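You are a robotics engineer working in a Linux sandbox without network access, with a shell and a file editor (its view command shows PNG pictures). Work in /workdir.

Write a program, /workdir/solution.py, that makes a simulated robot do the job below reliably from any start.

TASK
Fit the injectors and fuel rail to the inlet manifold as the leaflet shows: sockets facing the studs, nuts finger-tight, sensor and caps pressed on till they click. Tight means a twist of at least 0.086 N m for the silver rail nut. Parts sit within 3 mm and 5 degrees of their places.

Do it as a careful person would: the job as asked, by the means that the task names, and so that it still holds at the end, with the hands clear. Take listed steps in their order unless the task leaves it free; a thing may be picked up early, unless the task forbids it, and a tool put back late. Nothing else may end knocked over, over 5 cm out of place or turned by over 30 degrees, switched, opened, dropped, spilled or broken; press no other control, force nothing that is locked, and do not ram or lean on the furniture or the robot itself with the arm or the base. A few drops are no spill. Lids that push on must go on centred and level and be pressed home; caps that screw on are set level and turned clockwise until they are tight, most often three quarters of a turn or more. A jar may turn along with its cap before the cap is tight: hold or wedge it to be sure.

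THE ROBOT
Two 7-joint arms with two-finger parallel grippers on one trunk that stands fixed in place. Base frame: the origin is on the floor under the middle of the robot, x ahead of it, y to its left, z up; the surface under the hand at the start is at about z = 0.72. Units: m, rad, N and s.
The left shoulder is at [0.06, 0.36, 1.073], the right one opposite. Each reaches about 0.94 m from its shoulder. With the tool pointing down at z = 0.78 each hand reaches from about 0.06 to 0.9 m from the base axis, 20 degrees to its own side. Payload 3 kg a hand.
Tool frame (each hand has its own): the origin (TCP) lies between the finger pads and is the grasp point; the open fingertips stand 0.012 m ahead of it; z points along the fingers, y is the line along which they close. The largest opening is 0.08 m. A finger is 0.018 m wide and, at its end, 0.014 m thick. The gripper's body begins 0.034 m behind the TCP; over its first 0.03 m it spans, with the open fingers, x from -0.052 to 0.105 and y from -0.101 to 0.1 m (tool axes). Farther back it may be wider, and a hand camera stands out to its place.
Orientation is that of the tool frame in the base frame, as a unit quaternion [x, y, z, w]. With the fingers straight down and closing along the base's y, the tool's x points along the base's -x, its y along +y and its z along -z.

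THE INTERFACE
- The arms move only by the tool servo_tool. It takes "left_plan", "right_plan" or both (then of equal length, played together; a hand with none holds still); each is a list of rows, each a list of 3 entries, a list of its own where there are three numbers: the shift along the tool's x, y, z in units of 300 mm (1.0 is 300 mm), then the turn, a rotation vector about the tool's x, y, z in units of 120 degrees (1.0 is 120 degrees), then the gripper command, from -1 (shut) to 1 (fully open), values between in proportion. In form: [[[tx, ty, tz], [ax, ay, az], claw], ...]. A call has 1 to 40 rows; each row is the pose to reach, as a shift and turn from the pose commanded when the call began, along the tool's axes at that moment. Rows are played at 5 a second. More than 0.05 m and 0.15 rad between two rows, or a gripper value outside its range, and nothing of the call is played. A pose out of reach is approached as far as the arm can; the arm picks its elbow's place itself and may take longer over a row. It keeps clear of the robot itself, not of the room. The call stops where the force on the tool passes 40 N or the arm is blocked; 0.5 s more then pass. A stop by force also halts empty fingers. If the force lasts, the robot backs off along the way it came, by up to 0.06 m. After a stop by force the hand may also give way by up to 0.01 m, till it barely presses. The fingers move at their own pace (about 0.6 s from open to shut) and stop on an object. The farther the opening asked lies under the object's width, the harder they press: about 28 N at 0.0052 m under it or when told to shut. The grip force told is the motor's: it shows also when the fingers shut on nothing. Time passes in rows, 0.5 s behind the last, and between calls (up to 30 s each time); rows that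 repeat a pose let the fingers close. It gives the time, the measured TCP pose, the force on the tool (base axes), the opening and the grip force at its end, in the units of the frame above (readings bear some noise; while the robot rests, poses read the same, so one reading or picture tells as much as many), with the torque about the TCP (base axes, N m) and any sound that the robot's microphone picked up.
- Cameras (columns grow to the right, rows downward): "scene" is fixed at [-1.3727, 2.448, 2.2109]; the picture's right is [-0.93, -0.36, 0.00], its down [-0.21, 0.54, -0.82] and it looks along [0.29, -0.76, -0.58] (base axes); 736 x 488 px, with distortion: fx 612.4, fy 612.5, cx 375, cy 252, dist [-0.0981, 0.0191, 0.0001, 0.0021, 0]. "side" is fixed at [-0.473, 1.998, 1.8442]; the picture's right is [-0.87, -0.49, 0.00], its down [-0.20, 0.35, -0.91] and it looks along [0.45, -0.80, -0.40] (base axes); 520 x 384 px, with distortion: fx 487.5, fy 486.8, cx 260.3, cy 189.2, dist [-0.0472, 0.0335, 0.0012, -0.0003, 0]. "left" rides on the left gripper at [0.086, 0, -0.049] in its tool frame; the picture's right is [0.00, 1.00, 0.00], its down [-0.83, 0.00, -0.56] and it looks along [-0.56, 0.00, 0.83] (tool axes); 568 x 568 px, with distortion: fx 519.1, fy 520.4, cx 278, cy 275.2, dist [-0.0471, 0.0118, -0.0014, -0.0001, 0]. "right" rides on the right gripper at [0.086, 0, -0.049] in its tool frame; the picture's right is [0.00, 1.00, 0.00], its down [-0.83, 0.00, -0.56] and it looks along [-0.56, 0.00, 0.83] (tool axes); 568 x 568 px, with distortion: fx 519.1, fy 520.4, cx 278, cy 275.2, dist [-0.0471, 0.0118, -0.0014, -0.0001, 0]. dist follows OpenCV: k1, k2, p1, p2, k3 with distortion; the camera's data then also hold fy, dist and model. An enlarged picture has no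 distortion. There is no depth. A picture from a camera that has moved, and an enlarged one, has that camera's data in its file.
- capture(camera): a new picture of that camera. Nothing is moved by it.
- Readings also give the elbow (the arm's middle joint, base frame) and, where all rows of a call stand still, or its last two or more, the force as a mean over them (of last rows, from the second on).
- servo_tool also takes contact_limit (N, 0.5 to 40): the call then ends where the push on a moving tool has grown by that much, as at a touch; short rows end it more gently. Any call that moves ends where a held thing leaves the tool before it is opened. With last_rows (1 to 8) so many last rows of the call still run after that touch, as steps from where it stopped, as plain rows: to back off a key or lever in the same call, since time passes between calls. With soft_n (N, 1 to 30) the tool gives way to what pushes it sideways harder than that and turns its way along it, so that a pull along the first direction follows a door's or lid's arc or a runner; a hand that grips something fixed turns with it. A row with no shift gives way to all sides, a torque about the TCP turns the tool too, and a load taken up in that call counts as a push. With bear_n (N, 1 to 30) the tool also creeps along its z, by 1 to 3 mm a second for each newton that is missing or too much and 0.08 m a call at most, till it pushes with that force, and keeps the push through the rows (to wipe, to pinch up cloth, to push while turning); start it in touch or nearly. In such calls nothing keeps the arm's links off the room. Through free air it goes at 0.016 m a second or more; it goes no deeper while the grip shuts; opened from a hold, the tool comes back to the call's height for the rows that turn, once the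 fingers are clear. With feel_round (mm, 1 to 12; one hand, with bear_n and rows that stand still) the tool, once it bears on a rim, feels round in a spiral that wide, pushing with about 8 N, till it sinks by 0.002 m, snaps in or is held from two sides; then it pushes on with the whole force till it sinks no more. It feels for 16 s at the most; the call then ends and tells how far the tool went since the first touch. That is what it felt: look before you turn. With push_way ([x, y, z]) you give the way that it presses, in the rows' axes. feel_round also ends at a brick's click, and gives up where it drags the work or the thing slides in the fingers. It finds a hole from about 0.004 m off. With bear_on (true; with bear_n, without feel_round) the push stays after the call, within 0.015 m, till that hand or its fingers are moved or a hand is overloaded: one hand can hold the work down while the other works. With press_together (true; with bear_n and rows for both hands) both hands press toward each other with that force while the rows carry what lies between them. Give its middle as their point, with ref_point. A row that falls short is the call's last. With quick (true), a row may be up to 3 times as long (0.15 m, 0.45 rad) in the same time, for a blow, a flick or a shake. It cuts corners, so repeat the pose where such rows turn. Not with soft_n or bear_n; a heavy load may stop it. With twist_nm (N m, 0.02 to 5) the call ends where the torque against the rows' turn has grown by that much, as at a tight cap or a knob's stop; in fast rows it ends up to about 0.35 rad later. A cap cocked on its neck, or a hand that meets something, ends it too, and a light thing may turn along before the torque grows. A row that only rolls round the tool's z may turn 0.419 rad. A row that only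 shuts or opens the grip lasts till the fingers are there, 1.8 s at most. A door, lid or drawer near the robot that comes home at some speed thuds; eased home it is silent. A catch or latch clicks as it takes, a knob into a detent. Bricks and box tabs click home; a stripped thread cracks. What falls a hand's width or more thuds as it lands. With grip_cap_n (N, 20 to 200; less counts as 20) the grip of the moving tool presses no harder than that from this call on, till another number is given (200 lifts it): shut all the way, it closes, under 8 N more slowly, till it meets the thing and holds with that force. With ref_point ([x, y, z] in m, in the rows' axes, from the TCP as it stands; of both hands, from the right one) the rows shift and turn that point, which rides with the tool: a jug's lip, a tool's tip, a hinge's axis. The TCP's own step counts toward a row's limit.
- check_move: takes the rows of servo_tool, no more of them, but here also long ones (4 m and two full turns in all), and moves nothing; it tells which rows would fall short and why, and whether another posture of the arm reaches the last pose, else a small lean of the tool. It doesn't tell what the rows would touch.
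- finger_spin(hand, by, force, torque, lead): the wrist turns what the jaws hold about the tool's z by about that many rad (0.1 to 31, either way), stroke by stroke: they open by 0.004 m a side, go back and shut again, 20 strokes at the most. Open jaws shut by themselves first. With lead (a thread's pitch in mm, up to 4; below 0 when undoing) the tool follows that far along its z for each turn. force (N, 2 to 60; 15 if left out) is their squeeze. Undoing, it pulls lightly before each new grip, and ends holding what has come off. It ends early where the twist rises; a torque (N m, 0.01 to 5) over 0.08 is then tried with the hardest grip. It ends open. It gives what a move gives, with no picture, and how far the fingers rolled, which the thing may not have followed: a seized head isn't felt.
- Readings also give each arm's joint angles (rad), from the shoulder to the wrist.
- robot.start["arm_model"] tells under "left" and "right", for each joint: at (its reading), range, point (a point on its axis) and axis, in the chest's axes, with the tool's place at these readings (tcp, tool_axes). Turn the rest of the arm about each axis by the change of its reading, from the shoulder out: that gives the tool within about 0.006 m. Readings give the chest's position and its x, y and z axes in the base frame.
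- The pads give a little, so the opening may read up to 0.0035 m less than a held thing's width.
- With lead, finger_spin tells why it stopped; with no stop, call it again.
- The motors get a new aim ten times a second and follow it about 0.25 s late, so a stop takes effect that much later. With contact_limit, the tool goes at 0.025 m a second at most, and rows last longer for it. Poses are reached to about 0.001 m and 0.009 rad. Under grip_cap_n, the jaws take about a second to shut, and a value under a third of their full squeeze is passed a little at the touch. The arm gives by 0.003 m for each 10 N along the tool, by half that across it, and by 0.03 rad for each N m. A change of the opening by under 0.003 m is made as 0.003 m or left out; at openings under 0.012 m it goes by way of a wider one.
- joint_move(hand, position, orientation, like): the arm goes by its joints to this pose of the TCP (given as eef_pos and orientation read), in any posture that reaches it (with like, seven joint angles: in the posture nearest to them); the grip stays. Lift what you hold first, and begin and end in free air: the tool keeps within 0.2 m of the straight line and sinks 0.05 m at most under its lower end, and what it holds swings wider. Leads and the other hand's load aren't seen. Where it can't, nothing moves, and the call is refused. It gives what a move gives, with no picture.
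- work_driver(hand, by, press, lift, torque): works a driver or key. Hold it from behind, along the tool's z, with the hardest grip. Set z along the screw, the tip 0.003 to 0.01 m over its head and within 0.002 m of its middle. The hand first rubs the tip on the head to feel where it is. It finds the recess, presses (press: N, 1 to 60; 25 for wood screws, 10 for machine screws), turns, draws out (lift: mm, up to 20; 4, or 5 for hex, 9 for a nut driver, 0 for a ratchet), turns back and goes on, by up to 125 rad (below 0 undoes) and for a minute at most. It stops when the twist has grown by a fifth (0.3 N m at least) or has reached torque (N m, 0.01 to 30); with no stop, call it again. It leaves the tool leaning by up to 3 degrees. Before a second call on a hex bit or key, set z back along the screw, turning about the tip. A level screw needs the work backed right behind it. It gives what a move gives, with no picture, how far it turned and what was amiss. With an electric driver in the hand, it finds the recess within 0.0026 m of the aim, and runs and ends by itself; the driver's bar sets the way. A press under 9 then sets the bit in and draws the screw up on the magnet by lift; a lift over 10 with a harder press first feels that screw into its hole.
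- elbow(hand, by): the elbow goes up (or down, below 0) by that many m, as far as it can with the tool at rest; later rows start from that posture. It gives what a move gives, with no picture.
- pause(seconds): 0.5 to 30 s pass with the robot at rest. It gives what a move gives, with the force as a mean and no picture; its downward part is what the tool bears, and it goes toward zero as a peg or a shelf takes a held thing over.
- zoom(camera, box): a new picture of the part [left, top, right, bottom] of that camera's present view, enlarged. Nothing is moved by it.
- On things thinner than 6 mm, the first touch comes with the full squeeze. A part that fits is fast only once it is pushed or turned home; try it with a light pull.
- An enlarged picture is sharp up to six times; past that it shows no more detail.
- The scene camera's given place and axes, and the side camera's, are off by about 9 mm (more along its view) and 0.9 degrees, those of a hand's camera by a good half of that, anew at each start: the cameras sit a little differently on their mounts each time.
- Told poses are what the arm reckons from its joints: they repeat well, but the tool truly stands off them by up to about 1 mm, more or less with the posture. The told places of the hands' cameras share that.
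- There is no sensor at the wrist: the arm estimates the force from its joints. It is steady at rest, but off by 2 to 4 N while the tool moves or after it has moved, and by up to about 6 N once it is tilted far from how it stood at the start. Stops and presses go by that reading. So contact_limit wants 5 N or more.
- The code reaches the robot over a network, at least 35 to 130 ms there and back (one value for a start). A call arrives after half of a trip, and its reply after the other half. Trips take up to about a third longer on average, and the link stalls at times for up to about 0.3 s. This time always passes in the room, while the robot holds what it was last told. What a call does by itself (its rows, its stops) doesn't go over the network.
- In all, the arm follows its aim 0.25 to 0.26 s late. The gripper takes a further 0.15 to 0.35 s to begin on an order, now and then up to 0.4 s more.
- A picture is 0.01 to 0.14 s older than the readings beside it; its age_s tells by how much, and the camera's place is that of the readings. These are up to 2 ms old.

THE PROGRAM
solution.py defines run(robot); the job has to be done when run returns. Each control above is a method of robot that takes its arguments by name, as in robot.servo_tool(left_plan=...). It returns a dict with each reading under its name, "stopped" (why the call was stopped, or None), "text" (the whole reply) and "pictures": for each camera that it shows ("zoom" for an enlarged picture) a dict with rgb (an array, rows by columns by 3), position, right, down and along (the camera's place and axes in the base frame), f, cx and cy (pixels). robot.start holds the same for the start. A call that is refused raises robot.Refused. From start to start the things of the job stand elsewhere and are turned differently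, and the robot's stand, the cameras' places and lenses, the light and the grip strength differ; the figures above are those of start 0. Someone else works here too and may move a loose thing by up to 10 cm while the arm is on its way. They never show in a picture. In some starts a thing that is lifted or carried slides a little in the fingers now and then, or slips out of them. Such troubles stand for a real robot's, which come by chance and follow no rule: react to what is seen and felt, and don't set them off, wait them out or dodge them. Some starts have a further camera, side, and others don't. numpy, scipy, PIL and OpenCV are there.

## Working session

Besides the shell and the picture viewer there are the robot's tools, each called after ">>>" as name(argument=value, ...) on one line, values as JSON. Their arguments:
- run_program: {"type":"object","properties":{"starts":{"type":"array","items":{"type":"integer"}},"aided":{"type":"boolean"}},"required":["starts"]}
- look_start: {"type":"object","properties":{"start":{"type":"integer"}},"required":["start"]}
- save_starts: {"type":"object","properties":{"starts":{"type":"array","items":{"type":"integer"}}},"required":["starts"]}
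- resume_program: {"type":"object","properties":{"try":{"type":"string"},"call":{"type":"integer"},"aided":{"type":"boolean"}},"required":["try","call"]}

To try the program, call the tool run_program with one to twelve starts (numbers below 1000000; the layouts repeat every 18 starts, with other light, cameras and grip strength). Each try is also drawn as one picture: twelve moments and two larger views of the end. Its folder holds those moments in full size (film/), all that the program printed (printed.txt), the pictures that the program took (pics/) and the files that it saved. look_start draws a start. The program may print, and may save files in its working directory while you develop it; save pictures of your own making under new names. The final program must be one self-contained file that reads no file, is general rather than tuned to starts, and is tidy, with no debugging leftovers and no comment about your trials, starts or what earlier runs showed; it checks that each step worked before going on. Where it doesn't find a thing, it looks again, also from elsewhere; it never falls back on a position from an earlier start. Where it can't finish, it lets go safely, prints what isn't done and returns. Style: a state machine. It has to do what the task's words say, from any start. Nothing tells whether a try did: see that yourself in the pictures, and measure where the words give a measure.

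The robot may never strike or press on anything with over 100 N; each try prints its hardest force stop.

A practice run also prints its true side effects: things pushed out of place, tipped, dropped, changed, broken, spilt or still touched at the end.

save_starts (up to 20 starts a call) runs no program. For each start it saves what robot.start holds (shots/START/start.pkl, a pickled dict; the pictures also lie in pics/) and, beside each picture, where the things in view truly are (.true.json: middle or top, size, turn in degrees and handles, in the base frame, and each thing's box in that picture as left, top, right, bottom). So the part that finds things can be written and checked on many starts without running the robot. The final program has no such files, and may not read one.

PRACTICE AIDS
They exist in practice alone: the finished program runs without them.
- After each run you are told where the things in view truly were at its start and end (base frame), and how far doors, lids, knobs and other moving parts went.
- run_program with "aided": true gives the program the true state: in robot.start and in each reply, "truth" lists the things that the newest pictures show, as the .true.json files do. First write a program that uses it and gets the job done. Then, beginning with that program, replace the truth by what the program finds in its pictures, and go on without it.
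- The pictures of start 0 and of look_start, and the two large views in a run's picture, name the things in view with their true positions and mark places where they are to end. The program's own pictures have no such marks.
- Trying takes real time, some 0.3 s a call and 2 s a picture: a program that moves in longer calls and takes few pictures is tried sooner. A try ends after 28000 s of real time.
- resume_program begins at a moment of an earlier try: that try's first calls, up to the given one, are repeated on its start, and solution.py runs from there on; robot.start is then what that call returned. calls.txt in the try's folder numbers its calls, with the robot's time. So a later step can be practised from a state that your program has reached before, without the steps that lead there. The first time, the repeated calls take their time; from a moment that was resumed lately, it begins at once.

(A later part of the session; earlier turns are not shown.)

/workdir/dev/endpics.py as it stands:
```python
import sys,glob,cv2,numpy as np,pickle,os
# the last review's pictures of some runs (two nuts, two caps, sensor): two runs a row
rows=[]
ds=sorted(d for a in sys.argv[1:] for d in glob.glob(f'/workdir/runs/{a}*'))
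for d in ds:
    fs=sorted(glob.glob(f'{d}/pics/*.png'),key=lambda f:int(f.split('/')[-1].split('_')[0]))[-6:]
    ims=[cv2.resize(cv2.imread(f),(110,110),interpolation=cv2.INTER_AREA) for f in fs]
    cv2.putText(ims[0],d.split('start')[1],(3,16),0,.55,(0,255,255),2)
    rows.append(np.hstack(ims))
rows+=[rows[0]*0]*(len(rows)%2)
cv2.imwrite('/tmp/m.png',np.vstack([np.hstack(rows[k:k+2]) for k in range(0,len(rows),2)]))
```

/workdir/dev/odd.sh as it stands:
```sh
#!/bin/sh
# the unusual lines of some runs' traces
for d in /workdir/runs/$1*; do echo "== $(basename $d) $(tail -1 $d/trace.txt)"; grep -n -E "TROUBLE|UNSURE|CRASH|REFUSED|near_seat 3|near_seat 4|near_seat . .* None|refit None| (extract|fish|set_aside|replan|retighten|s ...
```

>>> run_program(starts=[175,181,182,183,184,185,186,187,188,189])

```text
start 175: the program ran to its end; ended at 1041 s after 393 calls; force stops 0; side effects: none; picture: runs/040_start175/film.png
truly, at the start (base frame, m): injector seal middle [0.434, 0.448, 0.726], turned 19.0 degrees; fuel injector middle [0.688, 0.6, 0.728], turned -89.0 degrees; injector seal middle [0.658, 0.354, 0.726], turned -168.0 degrees; fuel injector middle [0.48, 0.597, 0.728], turned 47.0 degrees; injector seal middle [0.386, 0.336, 0.726], turned -147.0 degrees; fuel injector middle [0.465, 0.137, 0.728], turned 62.0 degrees; rail spacer middle [0.626, -0.037, 0.735], turned 7.0 degrees; rail spacer middle [0.417, 0.062, 0.735], turned -46.0 degrees; fuel rail middle [0.743, -0.267, 0.74], turned 5.0 degrees; silver rail nut middle [0.795, -0.152, 0.725], turned 125.0 degrees; air sensor middle [0.557, 0.405, 0.731], turned 113.0 degrees; red valve cap middle [0.696, 0.38, 0.728], turned 14.0 degrees
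truly, at the end (base frame, m): injector seal middle [0.578, 0.208, 0.782], turned 39.0 degrees; fuel injector middle [0.572, 0.208, 0.804], turned -90.0 degrees; injector seal middle [0.578, 0.052, 0.782], turned 164.0 degrees; fuel injector middle [0.571, 0.13, 0.804], turned -90.0 degrees; injector seal middle [0.578, 0.131, 0.782], turned -148.0 degrees; fuel injector middle [0.572, 0.052, 0.804], turned -90.0 degrees; rail spacer middle [0.538, 0.169, 0.843], turned 23.0 degrees; fuel rail middle [0.558, 0.141, 0.854], turned -90.0 degrees; air sensor middle [0.646, 0.19, 0.802], turned -90.0 degrees; red valve cap middle [0.578, 0.042, 0.871], turned 7.0 degrees
The job is done.

start 181: the program ran to its end; ended at 1090 s after 426 calls; force stops 0; side effects: none; picture: runs/040_start181/film.png
truly, at the start (base frame, m): injector seal middle [0.734, 0.302, 0.726], turned 134.0 degrees; fuel injector middle [0.478, 0.269, 0.728], turned -31.0 degrees; injector seal middle [0.77, 0.23, 0.726], turned 174.0 degrees; fuel injector middle [0.732, 0.143, 0.728], turned 41.0 degrees; injector seal middle [0.442, 0.183, 0.726], turned -57.0 degrees; fuel injector middle [0.409, 0.107, 0.728], turned -75.0 degrees; rail spacer middle [0.54, -0.415, 0.735], turned -35.0 degrees; rail spacer middle [0.49, 0.057, 0.735], turned -137.0 degrees; fuel rail middle [0.673, -0.227, 0.74], turned 131.0 degrees; silver rail nut middle [0.537, -0.35, 0.725], turned 153.0 degrees; silver rail nut middle [0.475, -0.169, 0.725], turned -27.0 degrees; air sensor middle [0.397, 0.342, 0.731], turned 21.0 degrees; yellow vacuum cap middle [0.609, -0.432, 0.728], turned -168.0 degrees; red valve cap middle [0.531, 0.186, 0.728], turned -86.0 degrees
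truly, at the end (base frame, m): injector seal middle [0.578, -0.098, 0.782], turned 109.0 degrees; fuel injector middle [0.572, -0.02, 0.804], turned -90.0 degrees; injector seal middle [0.578, 0.058, 0.782], turned -169.0 degrees; fuel injector middle [0.571, 0.058, 0.804], turned -90.0 degrees; injector seal middle [0.578, -0.02, 0.782], turned -67.0 degrees; fuel injector middle [0.571, -0.098, 0.804], turned -90.0 degrees; rail spacer middle [0.538, 0.019, 0.843], turned -27.0 degrees; rail spacer middle [0.538, -0.059, 0.843], turned -133.0 degrees; fuel rail middle [0.558, -0.009, 0.854], turned -90.0 degrees; silver rail nut middle [0.538, 0.019, 0.868], turned 150.0 degrees; silver rail nut middle [0.538, -0.059, 0.868], turned -31.0 degrees; air sensor middle [0.646, 0.04, 0.802], turned -90.0 degrees; yellow vacuum cap middle [0.653, -0.08, 0.801], turned 119.0 degrees; red valve cap middle [0.578, -0.108, 0.871], turned -96.0 degrees
Trouble in pick: the injector is caught
Trouble in carry: the injector has slipped out
The job is done.

start 182: the program ran to its end; ended at 1026 s after 385 calls; force stops 0; side effects: none; picture: runs/040_start182/film.png
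truly, at the start (base frame, m): injector seal middle [0.768, 0.545, 0.726], turned -72.0 degrees; fuel injector middle [0.78, 0.467, 0.728], turned 173.0 degrees; injector seal middle [0.86, 0.291, 0.726], turned 86.0 degrees; fuel injector middle [0.553, 0.274, 0.728], turned -58.0 degrees; injector seal middle [0.822, 0.401, 0.726], turned 149.0 degrees; fuel injector middle [0.545, 0.17, 0.728], turned -33.0 degrees; rail spacer middle [0.562, 0.067, 0.735], turned 128.0 degrees; rail spacer middle [0.568, -0.011, 0.735], turned -4.0 degrees; fuel rail middle [0.779, -0.155, 0.74], turned -106.0 degrees; silver rail nut middle [0.751, -0.434, 0.725], turned -61.0 degrees; air sensor middle [0.614, 0.426, 0.731], turned 134.0 degrees; yellow vacuum cap middle [0.668, -0.284, 0.728], turned -54.0 degrees; red valve cap middle [0.657, 0.399, 0.728], turned 62.0 degrees
truly, at the end (base frame, m): injector seal middle [0.678, 0.081, 0.782], turned -66.0 degrees; fuel injector middle [0.672, 0.08, 0.804], turned -90.0 degrees; injector seal middle [0.678, 0.158, 0.782], turned 11.0 degrees; fuel injector middle [0.672, 0.002, 0.804], turned -90.0 degrees; injector seal middle [0.678, 0.002, 0.782], turned 75.0 degrees; fuel injector middle [0.671, 0.158, 0.804], turned -90.0 degrees; rail spacer middle [0.637, 0.119, 0.843], turned 124.0 degrees; fuel rail middle [0.658, 0.091, 0.854], turned -90.0 degrees; air sensor middle [0.746, 0.14, 0.802], turned -90.0 degrees; red valve cap middle [0.678, -0.008, 0.871], turned 43.0 degrees
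The job is done.

start 183: the program ran to its end; ended at 1080 s after 402 calls; force stops 0; side effects: none; picture: runs/040_start183/film.png
truly, at the start (base frame, m): injector seal middle [0.474, 0.424, 0.726], turned 42.0 degrees; fuel injector middle [0.451, 0.308, 0.728], turned -15.0 degrees; injector seal middle [0.674, 0.313, 0.726], turned 12.0 degrees; fuel injector middle [0.732, 0.321, 0.728], turned 33.0 degrees; injector seal middle [0.712, 0.42, 0.726], turned -113.0 degrees; fuel injector middle [0.465, 0.197, 0.728], turned -164.0 degrees; rail spacer middle [0.576, -0.161, 0.735], turned 30.0 degrees; rail spacer middle [0.724, 0.168, 0.735], turned -23.0 degrees; fuel rail middle [0.741, -0.119, 0.74], turned 94.0 degrees; silver rail nut middle [0.666, -0.195, 0.725], turned -78.0 degrees; silver rail nut middle [0.664, -0.093, 0.725], turned 61.0 degrees; air sensor middle [0.543, 0.278, 0.731], turned 17.0 degrees; yellow vacuum cap middle [0.579, -0.279, 0.728], turned -20.0 degrees; red valve cap middle [0.736, 0.542, 0.728], turned -22.0 degrees
truly, at the end (base frame, m): fuel injector middle [0.571, 0.002, 0.804], turned -90.0 degrees; injector seal middle [0.578, 0.002, 0.782], turned -33.0 degrees; fuel injector middle [0.571, 0.08, 0.804], turned -90.0 degrees; injector seal middle [0.578, 0.08, 0.782], turned -95.0 degrees; fuel injector middle [0.571, 0.158, 0.804], turned -90.0 degrees; rail spacer middle [0.537, 0.041, 0.843], turned 32.0 degrees; rail spacer middle [0.538, 0.119, 0.843], turned -33.0 degrees; fuel rail middle [0.558, 0.091, 0.854], turned -90.0 degrees; silver rail nut middle [0.538, 0.041, 0.868], turned -90.0 degrees; silver rail nut middle [0.538, 0.119, 0.868], turned 44.0 degrees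; air sensor middle [0.646, 0.14, 0.802], turned -90.0 degrees; yellow vacuum cap middle [0.653, 0.02, 0.801], turned -40.0 degrees; red valve cap middle [0.578, -0.008, 0.871], turned -53.0 degrees
Trouble in approach: there is no free way
The job is done.

start 184: the program ran to its end; ended at 1035 s after 385 calls; force stops 0; side effects: none; picture: runs/040_start184/film.png
truly, at the start (base frame, m): injector seal middle [0.503, 0.64, 0.726], turned -172.0 degrees; fuel injector middle [0.361, 0.405, 0.728], turned -176.0 degrees; injector seal middle [0.504, 0.547, 0.726], turned -74.0 degrees; fuel injector middle [0.588, 0.335, 0.728], turned -90.0 degrees; injector seal middle [0.73, 0.463, 0.726], turned -143.0 degrees; fuel injector middle [0.435, 0.199, 0.728], turned 2.0 degrees; rail spacer middle [0.668, 0.016, 0.735], turned -82.0 degrees; rail spacer middle [0.473, -0.002, 0.735], turned 48.0 degrees; fuel rail middle [0.724, -0.177, 0.74], turned 75.0 degrees; silver rail nut middle [0.566, -0.085, 0.725], turned 177.0 degrees; silver rail nut middle [0.508, -0.166, 0.725], turned -168.0 degrees; yellow vacuum cap middle [0.608, -0.294, 0.728], turned -26.0 degrees
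truly, at the end (base frame, m): fuel injector middle [0.571, 0.102, 0.804], turned -90.0 degrees; injector seal middle [0.578, 0.18, 0.782], turned -64.0 degrees; fuel injector middle [0.571, 0.18, 0.804], turned -90.0 degrees; injector seal middle [0.578, 0.102, 0.782], turned 119.0 degrees; fuel injector middle [0.571, 0.258, 0.804], turned -90.0 degrees; rail spacer middle [0.538, 0.219, 0.843], turned -71.0 degrees; rail spacer middle [0.538, 0.141, 0.843], turned 44.0 degrees; fuel rail middle [0.558, 0.191, 0.854], turned -90.0 degrees; silver rail nut middle [0.538, 0.141, 0.868], turned 151.0 degrees; silver rail nut middle [0.538, 0.219, 0.868], turned -148.0 degrees; air sensor middle [0.646, 0.24, 0.802], turned -90.0 degrees; yellow vacuum cap middle [0.653, 0.12, 0.801], turned -50.0 degrees; red valve cap middle [0.578, 0.092, 0.871], turned -14.0 degrees
The job is done.

start 185: the program ran to its end; ended at 1222 s after 462 calls; force stops 0; side effects: none; picture: runs/040_start185/film.png
truly, at the start (base frame, m): injector seal middle [0.828, 0.177, 0.726], turned 98.0 degrees; fuel injector middle [0.513, 0.403, 0.728], turned -137.0 degrees; injector seal middle [0.514, 0.284, 0.726], turned -176.0 degrees; fuel injector middle [0.898, 0.329, 0.728], turned 29.0 degrees; injector seal middle [0.593, 0.152, 0.726], turned 168.0 degrees; fuel injector middle [0.52, 0.064, 0.728], turned 13.0 degrees; rail spacer middle [0.763, -0.186, 0.735], turned -48.0 degrees; rail spacer middle [0.754, -0.248, 0.735], turned 109.0 degrees; fuel rail middle [0.691, -0.303, 0.74], turned -89.0 degrees; silver rail nut middle [0.828, -0.357, 0.725], turned -174.0 degrees; silver rail nut middle [0.598, -0.203, 0.725], turned -32.0 degrees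; air sensor middle [0.627, 0.35, 0.731], turned 63.0 degrees; yellow vacuum cap middle [0.497, -0.267, 0.728], turned -165.0 degrees; red valve cap middle [0.655, 0.187, 0.728], turned -107.0 degrees
truly, at the end (base frame, m): injector seal middle [0.678, 0.058, 0.782], turned 109.0 degrees; fuel injector middle [0.672, 0.058, 0.804], turned -89.0 degrees; fuel injector middle [0.671, -0.02, 0.804], turned -90.0 degrees; injector seal middle [0.678, -0.098, 0.782], turned 180.0 degrees; fuel injector middle [0.671, -0.098, 0.804], turned -90.0 degrees; fuel rail middle [0.658, -0.009, 0.854], turned -90.0 degrees; silver rail nut middle [0.638, 0.019, 0.868], turned 175.0 degrees; silver rail nut middle [0.638, -0.059, 0.868], turned -45.0 degrees; air sensor middle [0.746, 0.04, 0.802], turned -90.0 degrees; yellow vacuum cap middle [0.753, -0.08, 0.801], turned 171.0 degrees; red valve cap middle [0.678, -0.108, 0.871], turned -116.0 degrees
Trouble in carry: stopped in row 11 (left hand): the held thing left the tool; the commanded pose is now the measured one
Trouble in carry: stopped in row 13 (left hand): the held thing left the tool; the commanded pose is now the measured one
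Trouble in pick: the injector has fallen back
The injector is not home yet
The job is done.

start 186: the program ran to its end; ended at 1012 s after 371 calls; force stops 0; side effects: none; picture: runs/040_start186/film.png
truly, at the start (base frame, m): injector seal middle [0.612, 0.368, 0.726], turned -71.0 degrees; fuel injector middle [0.673, 0.473, 0.748], turned 165.0 degrees; injector seal middle [0.576, 0.291, 0.726], turned 41.0 degrees; fuel injector middle [0.406, 0.455, 0.728], turned -56.0 degrees; injector seal middle [0.572, 0.247, 0.726], turned -16.0 degrees; fuel injector middle [0.601, 0.607, 0.728], turned -74.0 degrees; rail spacer middle [0.444, 0.072, 0.735], turned -63.0 degrees; rail spacer middle [0.415, -0.226, 0.735], turned 146.0 degrees; fuel rail middle [0.646, -0.202, 0.74], turned -88.0 degrees; air sensor middle [0.586, 0.504, 0.731], turned -173.0 degrees; yellow vacuum cap middle [0.731, -0.111, 0.728], turned 169.0 degrees; red valve cap middle [0.391, 0.244, 0.728], turned 37.0 degrees
truly, at the end (base frame, m): injector seal middle [0.628, 0.002, 0.782], turned -105.0 degrees; fuel injector middle [0.621, 0.158, 0.804], turned -90.0 degrees; injector seal middle [0.628, 0.08, 0.782], turned 78.0 degrees; fuel injector middle [0.621, 0.002, 0.804], turned -90.0 degrees; injector seal middle [0.628, 0.158, 0.782], turned 59.0 degrees; fuel injector middle [0.622, 0.08, 0.804], turned -90.0 degrees; fuel rail middle [0.608, 0.092, 0.854], turned -90.0 degrees; air sensor middle [0.696, 0.14, 0.802], turned -90.0 degrees; yellow vacuum cap middle [0.703, 0.02, 0.801], turned 175.0 degrees; red valve cap middle [0.629, -0.007, 0.871], turned 43.0 degrees
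The job is done.

start 187: the program ran to its end; ended at 1164 s after 449 calls; force stops 0; side effects: none; picture: runs/040_start187/film.png
truly, at the start (base frame, m): injector seal middle [0.452, 0.114, 0.726], turned -170.0 degrees; fuel injector middle [0.658, 0.191, 0.728], turned -81.0 degrees; injector seal middle [0.64, 0.522, 0.726], turned 14.0 degrees; fuel injector middle [0.553, 0.406, 0.728], turned 9.0 degrees; injector seal middle [0.506, 0.152, 0.726], turned -112.0 degrees; fuel injector middle [0.608, -0.092, 0.734], turned -57.0 degrees; rail spacer middle [0.555, 0.193, 0.735], turned -131.0 degrees; rail spacer middle [0.446, 0.055, 0.735], turned 11.0 degrees; fuel rail middle [0.6, -0.238, 0.74], turned 146.0 degrees; silver rail nut middle [0.759, -0.221, 0.725], turned -113.0 degrees; air sensor middle [0.742, 0.377, 0.731], turned 117.0 degrees; red valve cap middle [0.511, 0.384, 0.728], turned 130.0 degrees; leaflet middle [0.91, -0.032, 0.853], turned -87.0 degrees
truly, at the end (base frame, m): injector seal middle [0.628, -0.048, 0.782], turned 178.0 degrees; fuel injector middle [0.621, -0.048, 0.804], turned -90.0 degrees; injector seal middle [0.628, 0.03, 0.782], turned 19.0 degrees; fuel injector middle [0.621, 0.108, 0.804], turned -90.0 degrees; injector seal middle [0.628, 0.108, 0.782], turned 135.0 degrees; rail spacer middle [0.587, 0.069, 0.843], turned -148.0 degrees; rail spacer middle [0.588, -0.008, 0.843], turned 6.0 degrees; fuel rail middle [0.608, 0.041, 0.854], turned -90.0 degrees; air sensor middle [0.696, 0.09, 0.802], turned -89.0 degrees; red valve cap middle [0.628, -0.058, 0.871], turned 122.0 degrees
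Trouble in carry: stopped in row 19 (left hand): the held thing left the tool; the commanded pose is now the measured one
Trouble in pick: the fingers have met something
The job is done.

start 188: the program ran to its end; ended at 1186 s after 468 calls; force stops 0; side effects: none; picture: runs/040_start188/film.png
truly, at the start (base frame, m): injector seal middle [0.469, 0.012, 0.726], turned 75.0 degrees; fuel injector middle [0.747, 0.491, 0.728], turned 19.0 degrees; fuel injector middle [0.405, 0.075, 0.728], turned -139.0 degrees; injector seal middle [0.538, 0.252, 0.726], turned -64.0 degrees; fuel injector middle [0.798, 0.381, 0.728], turned -29.0 degrees; rail spacer middle [0.727, -0.196, 0.735], turned 57.0 degrees; rail spacer middle [0.393, -0.166, 0.735], turned 49.0 degrees; fuel rail middle [0.557, -0.177, 0.74], turned -103.0 degrees; silver rail nut middle [0.655, -0.331, 0.725], turned 121.0 degrees; air sensor middle [0.41, 0.387, 0.731], turned -93.0 degrees; yellow vacuum cap middle [0.465, -0.078, 0.728], turned 78.0 degrees; red valve cap middle [0.502, 0.315, 0.728], turned -154.0 degrees; leaflet middle [0.872, 0.027, 0.853], turned -87.0 degrees
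truly, at the end (base frame, m): injector seal middle [0.578, 0.002, 0.782], turned 38.0 degrees; fuel injector middle [0.571, 0.08, 0.804], turned -90.0 degrees; fuel injector middle [0.571, 0.159, 0.804], turned -90.0 degrees; injector seal middle [0.578, 0.081, 0.782], turned -91.0 degrees; fuel injector middle [0.571, 0.002, 0.804], turned -90.0 degrees; rail spacer middle [0.539, 0.119, 0.843], turned 46.0 degrees; fuel rail middle [0.558, 0.091, 0.854], turned -90.0 degrees; silver rail nut middle [0.538, 0.119, 0.868], turned 133.0 degrees; silver rail nut middle [0.538, 0.041, 0.868], turned 179.0 degrees; air sensor middle [0.646, 0.14, 0.802], turned -89.0 degrees; yellow vacuum cap middle [0.653, 0.02, 0.801], turned 64.0 degrees; red valve cap middle [0.578, -0.008, 0.871], turned -162.0 degrees
Trouble in carry: stopped in row 21 (left hand): the held thing left the tool; the commanded pose is now the measured one
The injector is not home yet
The job is done.

start 189: the program ran to its end; ended at 1081 s after 404 calls; force stops 0; side effects: none; picture: runs/040_start189/film.png
truly, at the start (base frame, m): injector seal middle [0.573, 0.269, 0.726], turned 64.0 degrees; fuel injector middle [0.753, 0.318, 0.728], turned 7.0 degrees; injector seal middle [0.461, 0.008, 0.726], turned -94.0 degrees; fuel injector middle [0.66, 0.103, 0.728], turned -53.0 degrees; injector seal middle [0.474, 0.369, 0.726], turned -27.0 degrees; fuel injector middle [0.515, 0.169, 0.728], turned -149.0 degrees; rail spacer middle [0.502, -0.097, 0.735], turned -167.0 degrees; rail spacer middle [0.687, -0.246, 0.735], turned 142.0 degrees; fuel rail middle [0.678, -0.553, 0.74], turned -11.0 degrees; silver rail nut middle [0.597, -0.408, 0.725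], turned -89.0 degrees; air sensor middle [0.792, 0.146, 0.731], turned -19.0 degrees; yellow vacuum cap middle [0.543, -0.279, 0.728], turned 106.0 degrees; red valve cap middle [0.57, 0.198, 0.728], turned 113.0 degrees
truly, at the end (base frame, m): injector seal middle [0.628, -0.07, 0.782], turned 96.0 degrees; fuel injector middle [0.621, -0.07, 0.804], turned -90.0 degrees; injector seal middle [0.628, -0.148, 0.782], turned -120.0 degrees; fuel injector middle [0.621, -0.148, 0.804], turned -90.0 degrees; injector seal middle [0.628, 0.009, 0.782], turned -149.0 degrees; fuel injector middle [0.621, 0.008, 0.804], turned -89.0 degrees; rail spacer middle [0.589, -0.109, 0.843], turned -170.0 degrees; fuel rail middle [0.608, -0.058, 0.854], turned -90.0 degrees; air sensor middle [0.696, -0.01, 0.802], turned -91.0 degrees; red valve cap middle [0.628, -0.157, 0.871], turned 112.0 degrees
The seal is not home yet
The job is done.
```

```bash
cd /workdir && ./py dev/endpics.py 040; dev/odd.sh 040 2>&1 | cut -c1-170 | head -70
```

```text
== 040_start175 END t 1040.5 real 1049
4: cpu 35.7|215: near_seat 3 rail nut (array([ 1. , -0.1, -0.3]), array([ 2.1, -0.5, 14.3]))|
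== 040_start181 END t 1090.0 real 1070
65: TROUBLE the injector is caught|67:[33] t204 c105 p28 replan|70: TROUBLE the injector has slipped out|72:[36] t206 c107 p29 search|169: near_seat 3 spacer (array([ 0.6
== 040_start182 END t 1025.9 real 1029
132: near_seat 3 spacer (array([-0.4, -0. , -0. ]), array([-0.1, -0.1, -0. ]))|146: near_seat 3 spacer (array([-0.4, -0.2, 0.9]), array([-0.2, 0. , -0. ]))|
== 040_start183 END t 1080.1 real 1058
35: TROUBLE there is no free way|171: near_seat 3 fuel rail (array([ 0.3, -0.8, -1.1]), array([ 0.2, 1. , -0. ]))|
== 040_start184 END t 1034.6 real 1048
4: cpu 35.8|215: near_seat 3 rail nut (array([ 0.2, 0.1, -0.4]), array([ 0.1, 0.2, 62.4]))|244: near_seat 3 yellow cap (array([-0.1, -0. , 0.9]), array([ 0. , 0.1, -0. ])
== 040_start185 END t 1222.5 real 1142
46:[24] t158 c82 p25 inspect|49:[26] t169 c86 p27 extract|79: TROUBLE stopped in row 11 (left hand): the held thing left the tool; the commanded pose is now the measured 
== 040_start186 END t 1011.5 real 1000
4: cpu 35.7|123: near_seat 3 injector (array([0.1, 0.1, 0.3]), array([0.3, 0. , 0.3]))|190: near_seat 3 rail nut (array([0.2, 0.1, 0.1]), array([ 0.2, 0.1, 14.1]))|
== 040_start187 END t 1163.8 real 1111
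46:[24] t188 c89 p27 inspect|246:[124] t968 c338 p81 inspect|247: refit None|248:[125] t984 c343 p83 search|269: TROUBLE stopped in row 19 (left hand): the held thing lef
== 040_start188 END t 1186.1 real 1149
141: TROUBLE stopped in row 21 (left hand): the held thing left the tool; the commanded pose is now the measured one|145: near_seat 1 injector None|146: near_seat 3 injec
== 040_start189 END t 1080.7 real 1071
4: cpu 40.1|19: near_seat 3 seal (array([0.2, 0.1, 1.2]), array([ 1.2, -8.1, 0.4]))|63:[31] t204 c103 p30 inspect|66:[33] t216 c107 p32 extract|168: near_seat 3 spacer (a
```

View /tmp/m.png

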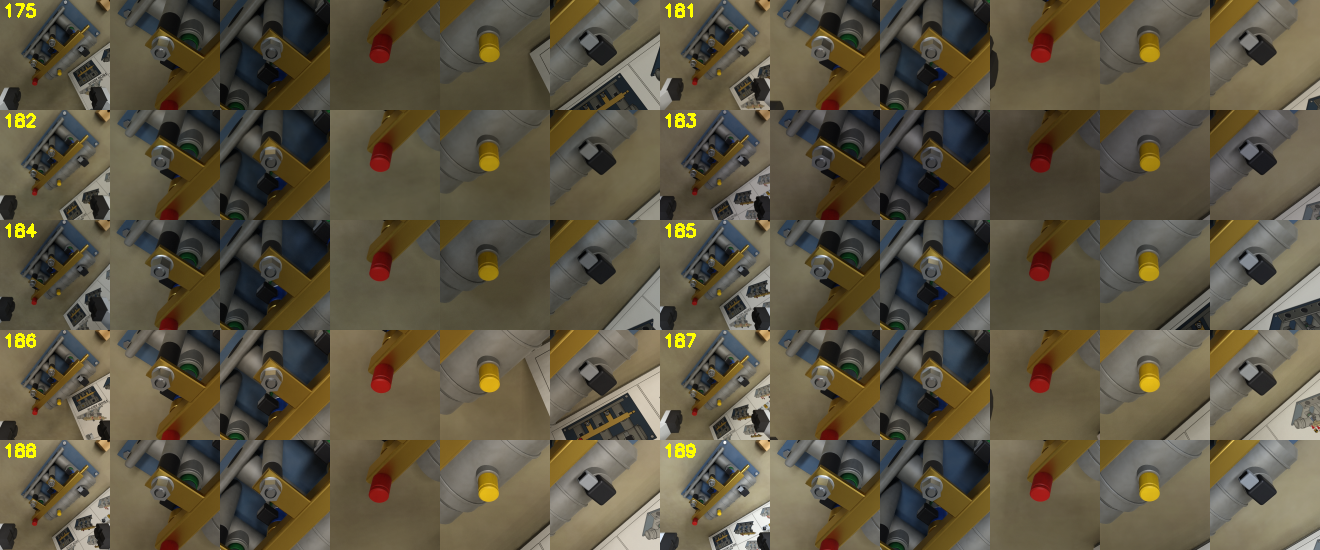

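>>> run_program(starts=[190,191,192,193,194,195,196,197,198,199,200,201])

```text
start 190: the program ran to its end; ended at 1269 s after 471 calls; force stops 1, the hardest at 40 N; side effects: none; picture: runs/041_start190/film.png
truly, at the start (base frame, m): injector seal middle [0.711, 0.133, 0.726], turned 138.0 degrees; fuel injector middle [0.559, 0.266, 0.728], turned 174.0 degrees; injector seal middle [0.723, 0.188, 0.726], turned -75.0 degrees; fuel injector middle [0.67, 0.503, 0.728], turned -179.0 degrees; injector seal middle [0.716, 0.262, 0.726], turned -150.0 degrees; fuel injector middle [0.609, 0.183, 0.728], turned -87.0 degrees; rail spacer middle [0.515, -0.272, 0.735], turned 108.0 degrees; rail spacer middle [0.433, -0.126, 0.735], turned -142.0 degrees; fuel rail middle [0.608, -0.249, 0.74], turned -90.0 degrees; silver rail nut middle [0.769, -0.266, 0.725], turned -43.0 degrees; silver rail nut middle [0.749, -0.211, 0.725], turned 170.0 degrees; air sensor middle [0.435, 0.115, 0.731], turned -51.0 degrees; yellow vacuum cap middle [0.452, -0.182, 0.728], turned -93.0 degrees; red valve cap middle [0.433, 0.236, 0.728], turned 162.0 degrees
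truly, at the end (base frame, m): injector seal middle [0.578, 0.03, 0.782], turned 133.0 degrees; fuel injector middle [0.571, 0.031, 0.804], turned -90.0 degrees; injector seal middle [0.579, -0.048, 0.782], turned -90.0 degrees; fuel injector middle [0.571, 0.109, 0.804], turned -89.0 degrees; injector seal middle [0.578, 0.108, 0.782], turned -135.0 degrees; fuel injector middle [0.572, -0.048, 0.804], turned -90.0 degrees; rail spacer middle [0.538, 0.069, 0.843], turned 114.0 degrees; rail spacer middle [0.539, -0.009, 0.843], turned -158.0 degrees; fuel rail middle [0.558, 0.042, 0.854], turned -90.0 degrees; silver rail nut middle [0.538, -0.009, 0.868], turned -43.0 degrees; silver rail nut middle [0.538, 0.069, 0.868], turned 165.0 degrees; air sensor middle [0.646, 0.09, 0.802], turned -90.0 degrees; yellow vacuum cap middle [0.653, -0.03, 0.801], turned -9.0 degrees; red valve cap middle [0.578, -0.057, 0.871], turned 159.0 degrees
Trouble in carry: stopped in row 9 (left hand): the held thing left the tool; the commanded pose is now the measured one
The injector is not home yet
Trouble in carry: stopped in row 14 (right hand): the held thing left the tool; the commanded pose is now the measured one
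Trouble in pick: the yellow cap has fallen back
The job is done.

start 191: the program ran to its end; ended at 1308 s after 467 calls; force stops 0; side effects: none; picture: runs/041_start191/film.png
truly, at the start (base frame, m): injector seal middle [0.538, 0.447, 0.726], turned -53.0 degrees; fuel injector middle [0.607, 0.172, 0.756], turned 32.0 degrees; fuel injector middle [0.71, 0.437, 0.728], turned -112.0 degrees; injector seal middle [0.526, 0.562, 0.726], turned -87.0 degrees; fuel injector middle [0.462, 0.317, 0.728], turned -111.0 degrees; rail spacer middle [0.473, 0.026, 0.735], turned -147.0 degrees; rail spacer middle [0.637, -0.201, 0.735], turned 86.0 degrees; fuel rail middle [0.485, -0.307, 0.74], turned -20.0 degrees; silver rail nut middle [0.485, 0.159, 0.725], turned -25.0 degrees; silver rail nut middle [0.647, -0.067, 0.725], turned 0.0 degrees; air sensor middle [0.495, 0.39, 0.731], turned -71.0 degrees; yellow vacuum cap middle [0.683, -0.174, 0.728], turned -12.0 degrees; red valve cap middle [0.694, 0.302, 0.728], turned -32.0 degrees
truly, at the end (base frame, m): injector seal middle [0.578, 0.13, 0.782], turned -35.0 degrees; fuel injector middle [0.571, 0.13, 0.804], turned -90.0 degrees; fuel injector middle [0.571, 0.052, 0.804], turned -90.0 degrees; injector seal middle [0.578, 0.052, 0.782], turned -169.0 degrees; fuel injector middle [0.571, 0.208, 0.804], turned -90.0 degrees; fuel rail middle [0.559, 0.141, 0.854], turned -90.0 degrees; silver rail nut middle [0.538, 0.169, 0.868], turned -158.0 degrees; air sensor middle [0.646, 0.19, 0.802], turned -90.0 degrees; red valve cap middle [0.578, 0.042, 0.871], turned -42.0 degrees
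Trouble in pick: the injector is caught
Trouble in carry: stopped in row 34 (left hand): the held thing left the tool; the commanded pose is now the measured one
Trouble in pick: the injector has fallen back
The job is done.

start 192: the program ran to its end; ended at 1157 s after 417 calls; force stops 0; side effects: none; picture: runs/041_start192/film.png
truly, at the start (base frame, m): injector seal middle [0.716, 0.496, 0.726], turned 94.0 degrees; fuel injector middle [0.668, 0.288, 0.729], turned -60.0 degrees; injector seal middle [0.751, 0.186, 0.726], turned 48.0 degrees; fuel injector middle [0.806, 0.55, 0.728], turned 175.0 degrees; injector seal middle [0.492, 0.532, 0.726], turned 145.0 degrees; fuel injector middle [0.5, 0.202, 0.728], turned -22.0 degrees; rail spacer middle [0.501, -0.231, 0.735], turned 44.0 degrees; rail spacer middle [0.459, 0.094, 0.735], turned 63.0 degrees; fuel rail middle [0.73, -0.27, 0.74], turned 91.0 degrees; silver rail nut middle [0.718, -0.049, 0.725], turned -172.0 degrees; silver rail nut middle [0.645, -0.193, 0.725], turned 109.0 degrees; air sensor middle [0.564, 0.333, 0.731], turned 151.0 degrees; yellow vacuum cap middle [0.435, 0.035, 0.728], turned 146.0 degrees; red valve cap middle [0.563, 0.388, 0.728], turned 178.0 degrees; leaflet middle [0.898, 0.035, 0.853], turned -85.0 degrees
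truly, at the end (base frame, m): injector seal middle [0.628, 0.052, 0.782], turned 28.0 degrees; fuel injector middle [0.621, 0.13, 0.804], turned -90.0 degrees; fuel injector middle [0.622, 0.208, 0.804], turned -90.0 degrees; injector seal middle [0.628, 0.13, 0.782], turned 164.0 degrees; fuel injector middle [0.622, 0.052, 0.804], turned -90.0 degrees; rail spacer middle [0.587, 0.169, 0.843], turned 46.0 degrees; rail spacer middle [0.588, 0.091, 0.843], turned 61.0 degrees; fuel rail middle [0.608, 0.141, 0.854], turned -90.0 degrees; silver rail nut middle [0.588, 0.169, 0.868], turned -124.0 degrees; silver rail nut middle [0.588, 0.091, 0.868], turned 89.0 degrees; air sensor middle [0.696, 0.19, 0.802], turned -89.0 degrees; yellow vacuum cap middle [0.703, 0.07, 0.801], turned 136.0 degrees; red valve cap middle [0.628, 0.042, 0.871], turned 172.0 degrees
Trouble in carry: stopped in row 6 (left hand): the held thing left the tool; the commanded pose is now the measured one
The job is done.

start 193: the program ran to its end; ended at 1176 s after 425 calls; force stops 0; side effects: none; picture: runs/041_start193/film.png
truly, at the start (base frame, m): injector seal middle [0.434, 0.448, 0.726], turned 19.0 degrees; fuel injector middle [0.688, 0.6, 0.728], turned -89.0 degrees; injector seal middle [0.658, 0.354, 0.726], turned -168.0 degrees; fuel injector middle [0.48, 0.597, 0.728], turned 47.0 degrees; injector seal middle [0.386, 0.336, 0.726], turned -147.0 degrees; fuel injector middle [0.465, 0.137, 0.728], turned 62.0 degrees; rail spacer middle [0.626, -0.037, 0.735], turned 7.0 degrees; rail spacer middle [0.417, 0.062, 0.735], turned -46.0 degrees; fuel rail middle [0.743, -0.267, 0.74], turned 5.0 degrees; silver rail nut middle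 [0.795, -0.152, 0.725], turned 125.0 degrees; air sensor middle [0.557, 0.405, 0.731], turned 113.0 degrees; yellow vacuum cap middle [0.5, -0.154, 0.728], turned -114.0 degrees; red valve cap middle [0.696, 0.38, 0.728], turned 14.0 degrees; leaflet middle [0.843, 0.246, 0.853], turned -93.0 degrees
truly, at the end (base frame, m): injector seal middle [0.578, 0.208, 0.782], turned 32.0 degrees; fuel injector middle [0.571, 0.208, 0.804], turned -90.0 degrees; injector seal middle [0.578, 0.052, 0.782], turned 155.0 degrees; fuel injector middle [0.571, 0.13, 0.804], turned -90.0 degrees; injector seal middle [0.578, 0.13, 0.782], turned -159.0 degrees; fuel injector middle [0.571, 0.052, 0.804], turned -90.0 degrees; rail spacer middle [0.538, 0.169, 0.843], turned 10.0 degrees; rail spacer middle [0.539, 0.092, 0.843], turned -49.0 degrees; fuel rail middle [0.559, 0.141, 0.854], turned -90.0 degrees; air sensor middle [0.646, 0.19, 0.802], turned -90.0 degrees; red valve cap middle [0.579, 0.042, 0.871], turned 0.0 degrees
Trouble in carry: stopped in row 19 (right hand): the held thing left the tool; the commanded pose is now the measured one
The job is done.

start 194: the program ran to its end; ended at 1110 s after 399 calls; force stops 0; side effects: none; picture: runs/041_start194/film.png
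truly, at the start (base frame, m): injector seal middle [0.449, 0.33, 0.726], turned 163.0 degrees; fuel injector middle [0.667, 0.285, 0.728], turned -84.0 degrees; injector seal middle [0.683, 0.583, 0.726], turned 42.0 degrees; fuel injector middle [0.493, 0.261, 0.728], turned 82.0 degrees; injector seal middle [0.885, 0.451, 0.726], turned -50.0 degrees; fuel injector middle [0.487, 0.095, 0.728], turned 40.0 degrees; rail spacer middle [0.634, -0.091, 0.735], turned -41.0 degrees; rail spacer middle [0.765, 0.056, 0.735], turned -114.0 degrees; fuel rail middle [0.755, -0.198, 0.74], turned 108.0 degrees; silver rail nut middle [0.521, -0.325, 0.725], turned -66.0 degrees; silver rail nut middle [0.66, -0.329, 0.725], turned 151.0 degrees; air sensor middle [0.807, 0.552, 0.731], turned -34.0 degrees; yellow vacuum cap middle [0.422, 0.102, 0.728], turned -16.0 degrees; red valve cap middle [0.459, 0.609, 0.728], turned -70.0 degrees
truly, at the end (base frame, m): fuel injector middle [0.621, 0.052, 0.804], turned -90.0 degrees; injector seal middle [0.628, 0.052, 0.782], turned -28.0 degrees; fuel injector middle [0.621, 0.131, 0.804], turned -90.0 degrees; injector seal middle [0.628, 0.208, 0.782], turned -152.0 degrees; fuel injector middle [0.621, 0.208, 0.804], turned -90.0 degrees; rail spacer middle [0.589, 0.17, 0.843], turned -112.0 degrees; fuel rail middle [0.609, 0.141, 0.854], turned -90.0 degrees; silver rail nut middle [0.588, 0.169, 0.868], turned -89.0 degrees; silver rail nut middle [0.588, 0.091, 0.868], turned 151.0 degrees; air sensor middle [0.696, 0.19, 0.802], turned -90.0 degrees; yellow vacuum cap middle [0.703, 0.07, 0.801], turned -23.0 degrees; red valve cap middle [0.628, 0.042, 0.871], turned -81.0 degrees
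The job is done.

start 195: the simulator could not run this start; take another

start 196: the program ran to its end; ended at 1092 s after 398 calls; force stops 0; side effects: none; picture: runs/041_start196/film.png
truly, at the start (base frame, m): injector seal middle [0.516, 0.035, 0.726], turned -66.0 degrees; fuel injector middle [0.681, 0.604, 0.728], turned -1.0 degrees; injector seal middle [0.791, 0.427, 0.726], turned 145.0 degrees; fuel injector middle [0.553, 0.412, 0.728], turned 96.0 degrees; injector seal middle [0.585, 0.357, 0.726], turned -157.0 degrees; fuel injector middle [0.557, 0.51, 0.728], turned 59.0 degrees; rail spacer middle [0.67, -0.359, 0.735], turned -120.0 degrees; fuel rail middle [0.719, -0.213, 0.74], turned -97.0 degrees; silver rail nut middle [0.52, -0.05, 0.725], turned 99.0 degrees; air sensor middle [0.754, 0.489, 0.731], turned -136.0 degrees; yellow vacuum cap middle [0.571, -0.145, 0.728], turned -74.0 degrees; red valve cap middle [0.535, 0.089, 0.728], turned 57.0 degrees
truly, at the end (base frame, m): injector seal middle [0.628, 0.002, 0.782], turned -82.0 degrees; fuel injector middle [0.621, 0.158, 0.804], turned -91.0 degrees; injector seal middle [0.628, 0.158, 0.782], turned 83.0 degrees; fuel injector middle [0.621, 0.08, 0.804], turned -90.0 degrees; injector seal middle [0.628, 0.08, 0.782], turned -162.0 degrees; fuel injector middle [0.621, 0.002, 0.804], turned -90.0 degrees; rail spacer middle [0.588, 0.119, 0.843], turned -100.0 degrees; fuel rail middle [0.608, 0.091, 0.854], turned -90.0 degrees; air sensor middle [0.696, 0.14, 0.802], turned -90.0 degrees; red valve cap middle [0.628, -0.008, 0.871], turned 43.0 degrees
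The air sensor is not home yet
The job is done.

start 197: the simulator could not run this start; take another

start 198: the program ran to its end; ended at 1129 s after 418 calls; force stops 0; side effects: none; picture: runs/041_start198/film.png
truly, at the start (base frame, m): fuel injector middle [0.542, 0.215, 0.728], turned -161.0 degrees; injector seal middle [0.612, 0.563, 0.726], turned 165.0 degrees; fuel injector middle [0.663, 0.281, 0.728], turned 92.0 degrees; injector seal middle [0.423, 0.3, 0.726], turned 91.0 degrees; fuel injector middle [0.474, 0.226, 0.728], turned 131.0 degrees; rail spacer middle [0.522, -0.167, 0.735], turned 5.0 degrees; rail spacer middle [0.481, -0.231, 0.735], turned -103.0 degrees; fuel rail middle [0.627, -0.32, 0.74], turned -6.0 degrees; silver rail nut middle [0.601, -0.237, 0.725], turned -116.0 degrees; silver rail nut middle [0.809, -0.075, 0.725], turned 62.0 degrees; air sensor middle [0.768, 0.495, 0.731], turned 157.0 degrees; yellow vacuum cap middle [0.651, -0.14, 0.728], turned -18.0 degrees; red valve cap middle [0.782, 0.242, 0.728], turned -90.0 degrees
truly, at the end (base frame, m): fuel injector middle [0.622, 0.13, 0.804], turned -90.0 degrees; fuel rail middle [0.608, 0.141, 0.854], turned -90.0 degrees; silver rail nut middle [0.588, 0.169, 0.868], turned -15.0 degrees; air sensor middle [0.696, 0.19, 0.802], turned -90.0 degrees; red valve cap middle [0.628, 0.042, 0.871], turned -92.0 degrees
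Trouble in pick: the grip on the injector is wrong
The job is done.

start 199: the program ran to its end; ended at 1110 s after 409 calls; force stops 0; side effects: none; picture: runs/041_start199/film.png
truly, at the start (base frame, m): injector seal middle [0.734, 0.302, 0.726], turned 134.0 degrees; fuel injector middle [0.478, 0.269, 0.728], turned -31.0 degrees; injector seal middle [0.769, 0.23, 0.726], turned 174.0 degrees; fuel injector middle [0.732, 0.143, 0.728], turned 41.0 degrees; fuel injector middle [0.409, 0.107, 0.728], turned -75.0 degrees; rail spacer middle [0.54, -0.415, 0.735], turned -35.0 degrees; fuel rail middle [0.673, -0.227, 0.74], turned 131.0 degrees; silver rail nut middle [0.537, -0.35, 0.725], turned 153.0 degrees; silver rail nut middle [0.475, -0.169, 0.725], turned -27.0 degrees; yellow vacuum cap middle [0.609, -0.431, 0.728], turned -168.0 degrees; leaflet middle [0.903, 0.039, 0.853], turned -88.0 degrees
truly, at the end (base frame, m): injector seal middle [0.578, -0.019, 0.782], turned 54.0 degrees; fuel injector middle [0.571, -0.02, 0.804], turned -89.0 degrees; injector seal middle [0.578, 0.058, 0.782], turned -175.0 degrees; fuel injector middle [0.571, -0.098, 0.804], turned -90.0 degrees; fuel rail middle [0.558, -0.009, 0.854], turned -90.0 degrees; air sensor middle [0.646, 0.04, 0.802], turned -90.0 degrees
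The job is done.

start 200: the simulator could not run this start; take another

start 201: the program ran to its end; ended at 1113 s after 398 calls; force stops 0; side effects: none; picture: runs/041_start201/film.png
truly, at the start (base frame, m): injector seal middle [0.474, 0.424, 0.726], turned 42.0 degrees; fuel injector middle [0.451, 0.308, 0.728], turned -15.0 degrees; injector seal middle [0.674, 0.313, 0.726], turned 12.0 degrees; fuel injector middle [0.731, 0.321, 0.728], turned 33.0 degrees; injector seal middle [0.712, 0.421, 0.726], turned -113.0 degrees; fuel injector middle [0.464, 0.198, 0.728], turned -164.0 degrees; rail spacer middle [0.576, -0.16, 0.735], turned 30.0 degrees; rail spacer middle [0.724, 0.168, 0.735], turned -23.0 degrees; fuel rail middle [0.741, -0.119, 0.74], turned 94.0 degrees; silver rail nut middle [0.666, -0.195, 0.725], turned -78.0 degrees; silver rail nut middle [0.664, -0.093, 0.725], turned 61.0 degrees; air sensor middle [0.543, 0.278, 0.731], turned 17.0 degrees; red valve cap middle [0.736, 0.543, 0.728], turned -22.0 degrees; leaflet middle [0.896, -0.004, 0.853], turned -91.0 degrees
truly, at the end (base frame, m): injector seal middle [0.578, 0.158, 0.782], turned -27.0 degrees; fuel injector middle [0.572, 0.002, 0.804], turned -88.0 degrees; injector seal middle [0.578, 0.002, 0.782], turned -31.0 degrees; fuel injector middle [0.571, 0.08, 0.804], turned -90.0 degrees; injector seal middle [0.578, 0.08, 0.782], turned -99.0 degrees; fuel injector middle [0.571, 0.159, 0.804], turned -90.0 degrees; rail spacer middle [0.538, 0.041, 0.843], turned 37.0 degrees; rail spacer middle [0.538, 0.119, 0.843], turned -29.0 degrees; fuel rail middle [0.558, 0.091, 0.854], turned -90.0 degrees; air sensor middle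 [0.646, 0.14, 0.802], turned -90.0 degrees; red valve cap middle [0.578, -0.008, 0.871], turned -32.0 degrees
The job is done.
```

```bash
cd /workdir; ls -d runs/041*; for s in 195 197 200; do ls -la runs/041_start$s 2>&1 | head -12; done; df -h /workdir /tmp | cat; free -m; du -sh runs; grep -n -B8 -A6 -i "force" runs/041_start190/trace.txt | cut -c1-200 | head -50
```

```text
runs/041_start190
runs/041_start191
runs/041_start192
runs/041_start193
runs/041_start194
runs/041_start195
runs/041_start196
runs/041_start197
runs/041_start198
runs/041_start199
runs/041_start200
runs/041_start201
total 292
drwxr-xr-x   4 agent agent   4096 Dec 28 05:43 .
drwxr-xr-x 222 agent agent  12288 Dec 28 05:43 ..
drwxr-xr-x   2 agent agent  20480 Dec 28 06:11 .link
drwxr-xr-x   2 agent agent   4096 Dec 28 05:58 pics
-rw-r--r--   1 agent agent      0 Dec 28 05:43 printed.txt
-rw-r--r--   1 agent agent 139001 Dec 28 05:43 solution.py
-rw-r--r--   1 agent agent  99075 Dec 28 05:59 texts.txt
-rw-r--r--   1 agent agent   9164 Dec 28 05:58 trace.txt
total 284
drwxr-xr-x   4 agent agent   4096 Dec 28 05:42 .
drwxr-xr-x 222 agent agent  12288 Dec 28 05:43 ..
drwxr-xr-x   2 agent agent  20480 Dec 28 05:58 .link
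drwxr-xr-x   2 agent agent   4096 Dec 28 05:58 pics
-rw-r--r--   1 agent agent      0 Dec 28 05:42 printed.txt
-rw-r--r--   1 agent agent 139001 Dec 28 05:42 solution.py
-rw-r--r--   1 agent agent  90893 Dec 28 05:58 texts.txt
-rw-r--r--   1 agent agent   9093 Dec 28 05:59 trace.txt
total 300
drwxr-xr-x   4 agent agent   4096 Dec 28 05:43 .
drwxr-xr-x 222 agent agent  12288 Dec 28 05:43 ..
drwxr-xr-x   2 agent agent  20480 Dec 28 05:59 .link
drwxr-xr-x   2 agent agent   4096 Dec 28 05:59 pics
-rw-r--r--   1 agent agent      0 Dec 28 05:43 printed.txt
-rw-r--r--   1 agent agent 139001 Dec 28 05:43 solution.py
-rw-r--r--   1 agent agent 104198 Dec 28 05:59 texts.txt
-rw-r--r--   1 agent agent  10896 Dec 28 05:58 trace.txt
Filesystem      Size  Used Avail Use% Mounted on
/dev/vda        252G   27G   56G  33% /
/dev/vda        252G   27G   56G  33% /
               total        used        free      shared  buff/cache   available
Mem:            3984         385        3379          13         474        3598
Swap:              0           0           0
24G	runs
21-     refit (array([ 0.3, -0.5,  0.8]), '0 deg', 'sharp 0.87')
22-     l seal at [134 102   7] -> SEAT c3.3 th0 pick0 tip7 w19+14
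23-[11] t121 c58 p22 pick
24-[12] t129 c63 p22 carry
25-     slide [-0.2  0.3  0.5] [-0.2  0.2  0. ] drift [ 0.1 -0.1  0.6] open 16.3
26-[13] t132 c65 p23 insert
27-     left -0.3
28-[14] t135 c67 p23 release
29:     68 servo_tool stopped in row 1 (left hand): the force on the tool passed its limit at 40 N (the readings are from after the  
30-[15] t138 c70 p23 check
31-     near_seat 1 seal (array([-0.2,  0.2, -0.5]), array([ 0.1, -0.1,  0. ]))
32-[16] t138 c71 p24 choose
33-     l seal at [138 233   6] -> SEAT c3.2 th0 pick0 tip7 w19+14
34-[17] t138 c71 p24 approach
35-     refit (array([ 0.8, -1.2,  0.3]), '0 deg', 'sharp 0.84')
--
47-     cpu 15.5
48-[24] t158 c86 p27 approach
49-     refit (array([ 0.9, -0.1, -0. ]), '0 deg', 'sharp 0.49')
50-     l injector at [ 19 145  10] -> spot[0.45 0.34] c3.7 th90 pick14 tip56 w12+14
51-[25] t177 c88 p28 pick
52-[26] t185 c93 p28 carry
53-     slide [ 0.3 -0.2  0. ] [-1.   0.2 -0.2] drift [0. 0. 0.] open 11.4
54-[27] t190 c95 p29 put_down
55:     96 servo_tool stopped in row 7 (left hand): the force on the tool changed by as much as was asked; the commanded pose now li 
56-[28] t193 c96 p29 release
57-[29] t197 c99 p29 choose
58-     l injector at [-127  360    9] -> holder(35, 325) c7.3 th80 pick11 tip55 w30+14
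59-[30] t197 c99 p29 approach
60-     refit (array([ 0.6, -0. ,  0.4]), '0 deg', 'sharp 0.57')
61-     l injector at [-126  360    9] -> holder(35, 325) c3.9 th80 pick11 tip55 w30+14
62-[31] t201 c101 p30 pick
63-[32] t209 c106 p30 carry
64-     slide [0.1 0.4 0.8] [0.8 0.1 0.2] drift [1.  0.  0.1] open 29.6
65-[33] t218 c108 p31 insert
66:     110 servo_tool stopped in row 10 (left hand): the force on the tool changed by as much as was asked; the commanded pose now l 
67-     left 1.2
68-[34] t222 c110 p31 release
69-[35] t226 c113 p31 choose
70-     l injector at [ 35 325  59] -> SEAT c1.6 th12 pick12 tip47 w17+14
71-[36] t226 c113 p31 approach
72-     refit (array([1.5, 0. , 0.7]), '1 deg', 'sharp 0.64')
73-     l injector at [ 37 325  59] -> SEAT c1.3 th12 pick13 tip47 w17+14
74-[37] t231 c115 p32 pick
75-[38] t239 c120 p32 carry
76-     slide [-0.4  0.3  0.7] [-0.2  0.6 -0.5] drift [-0.1 -0.1  0.6] open 16.3
77-[39] t244 c122 p33 insert
78:     124 servo_tool stopped in row 10 (left hand): the force on the tool changed by as much as was asked; the commanded pose now l 
79-     left 0.2
80-[40] t249 c124 p33 release
```

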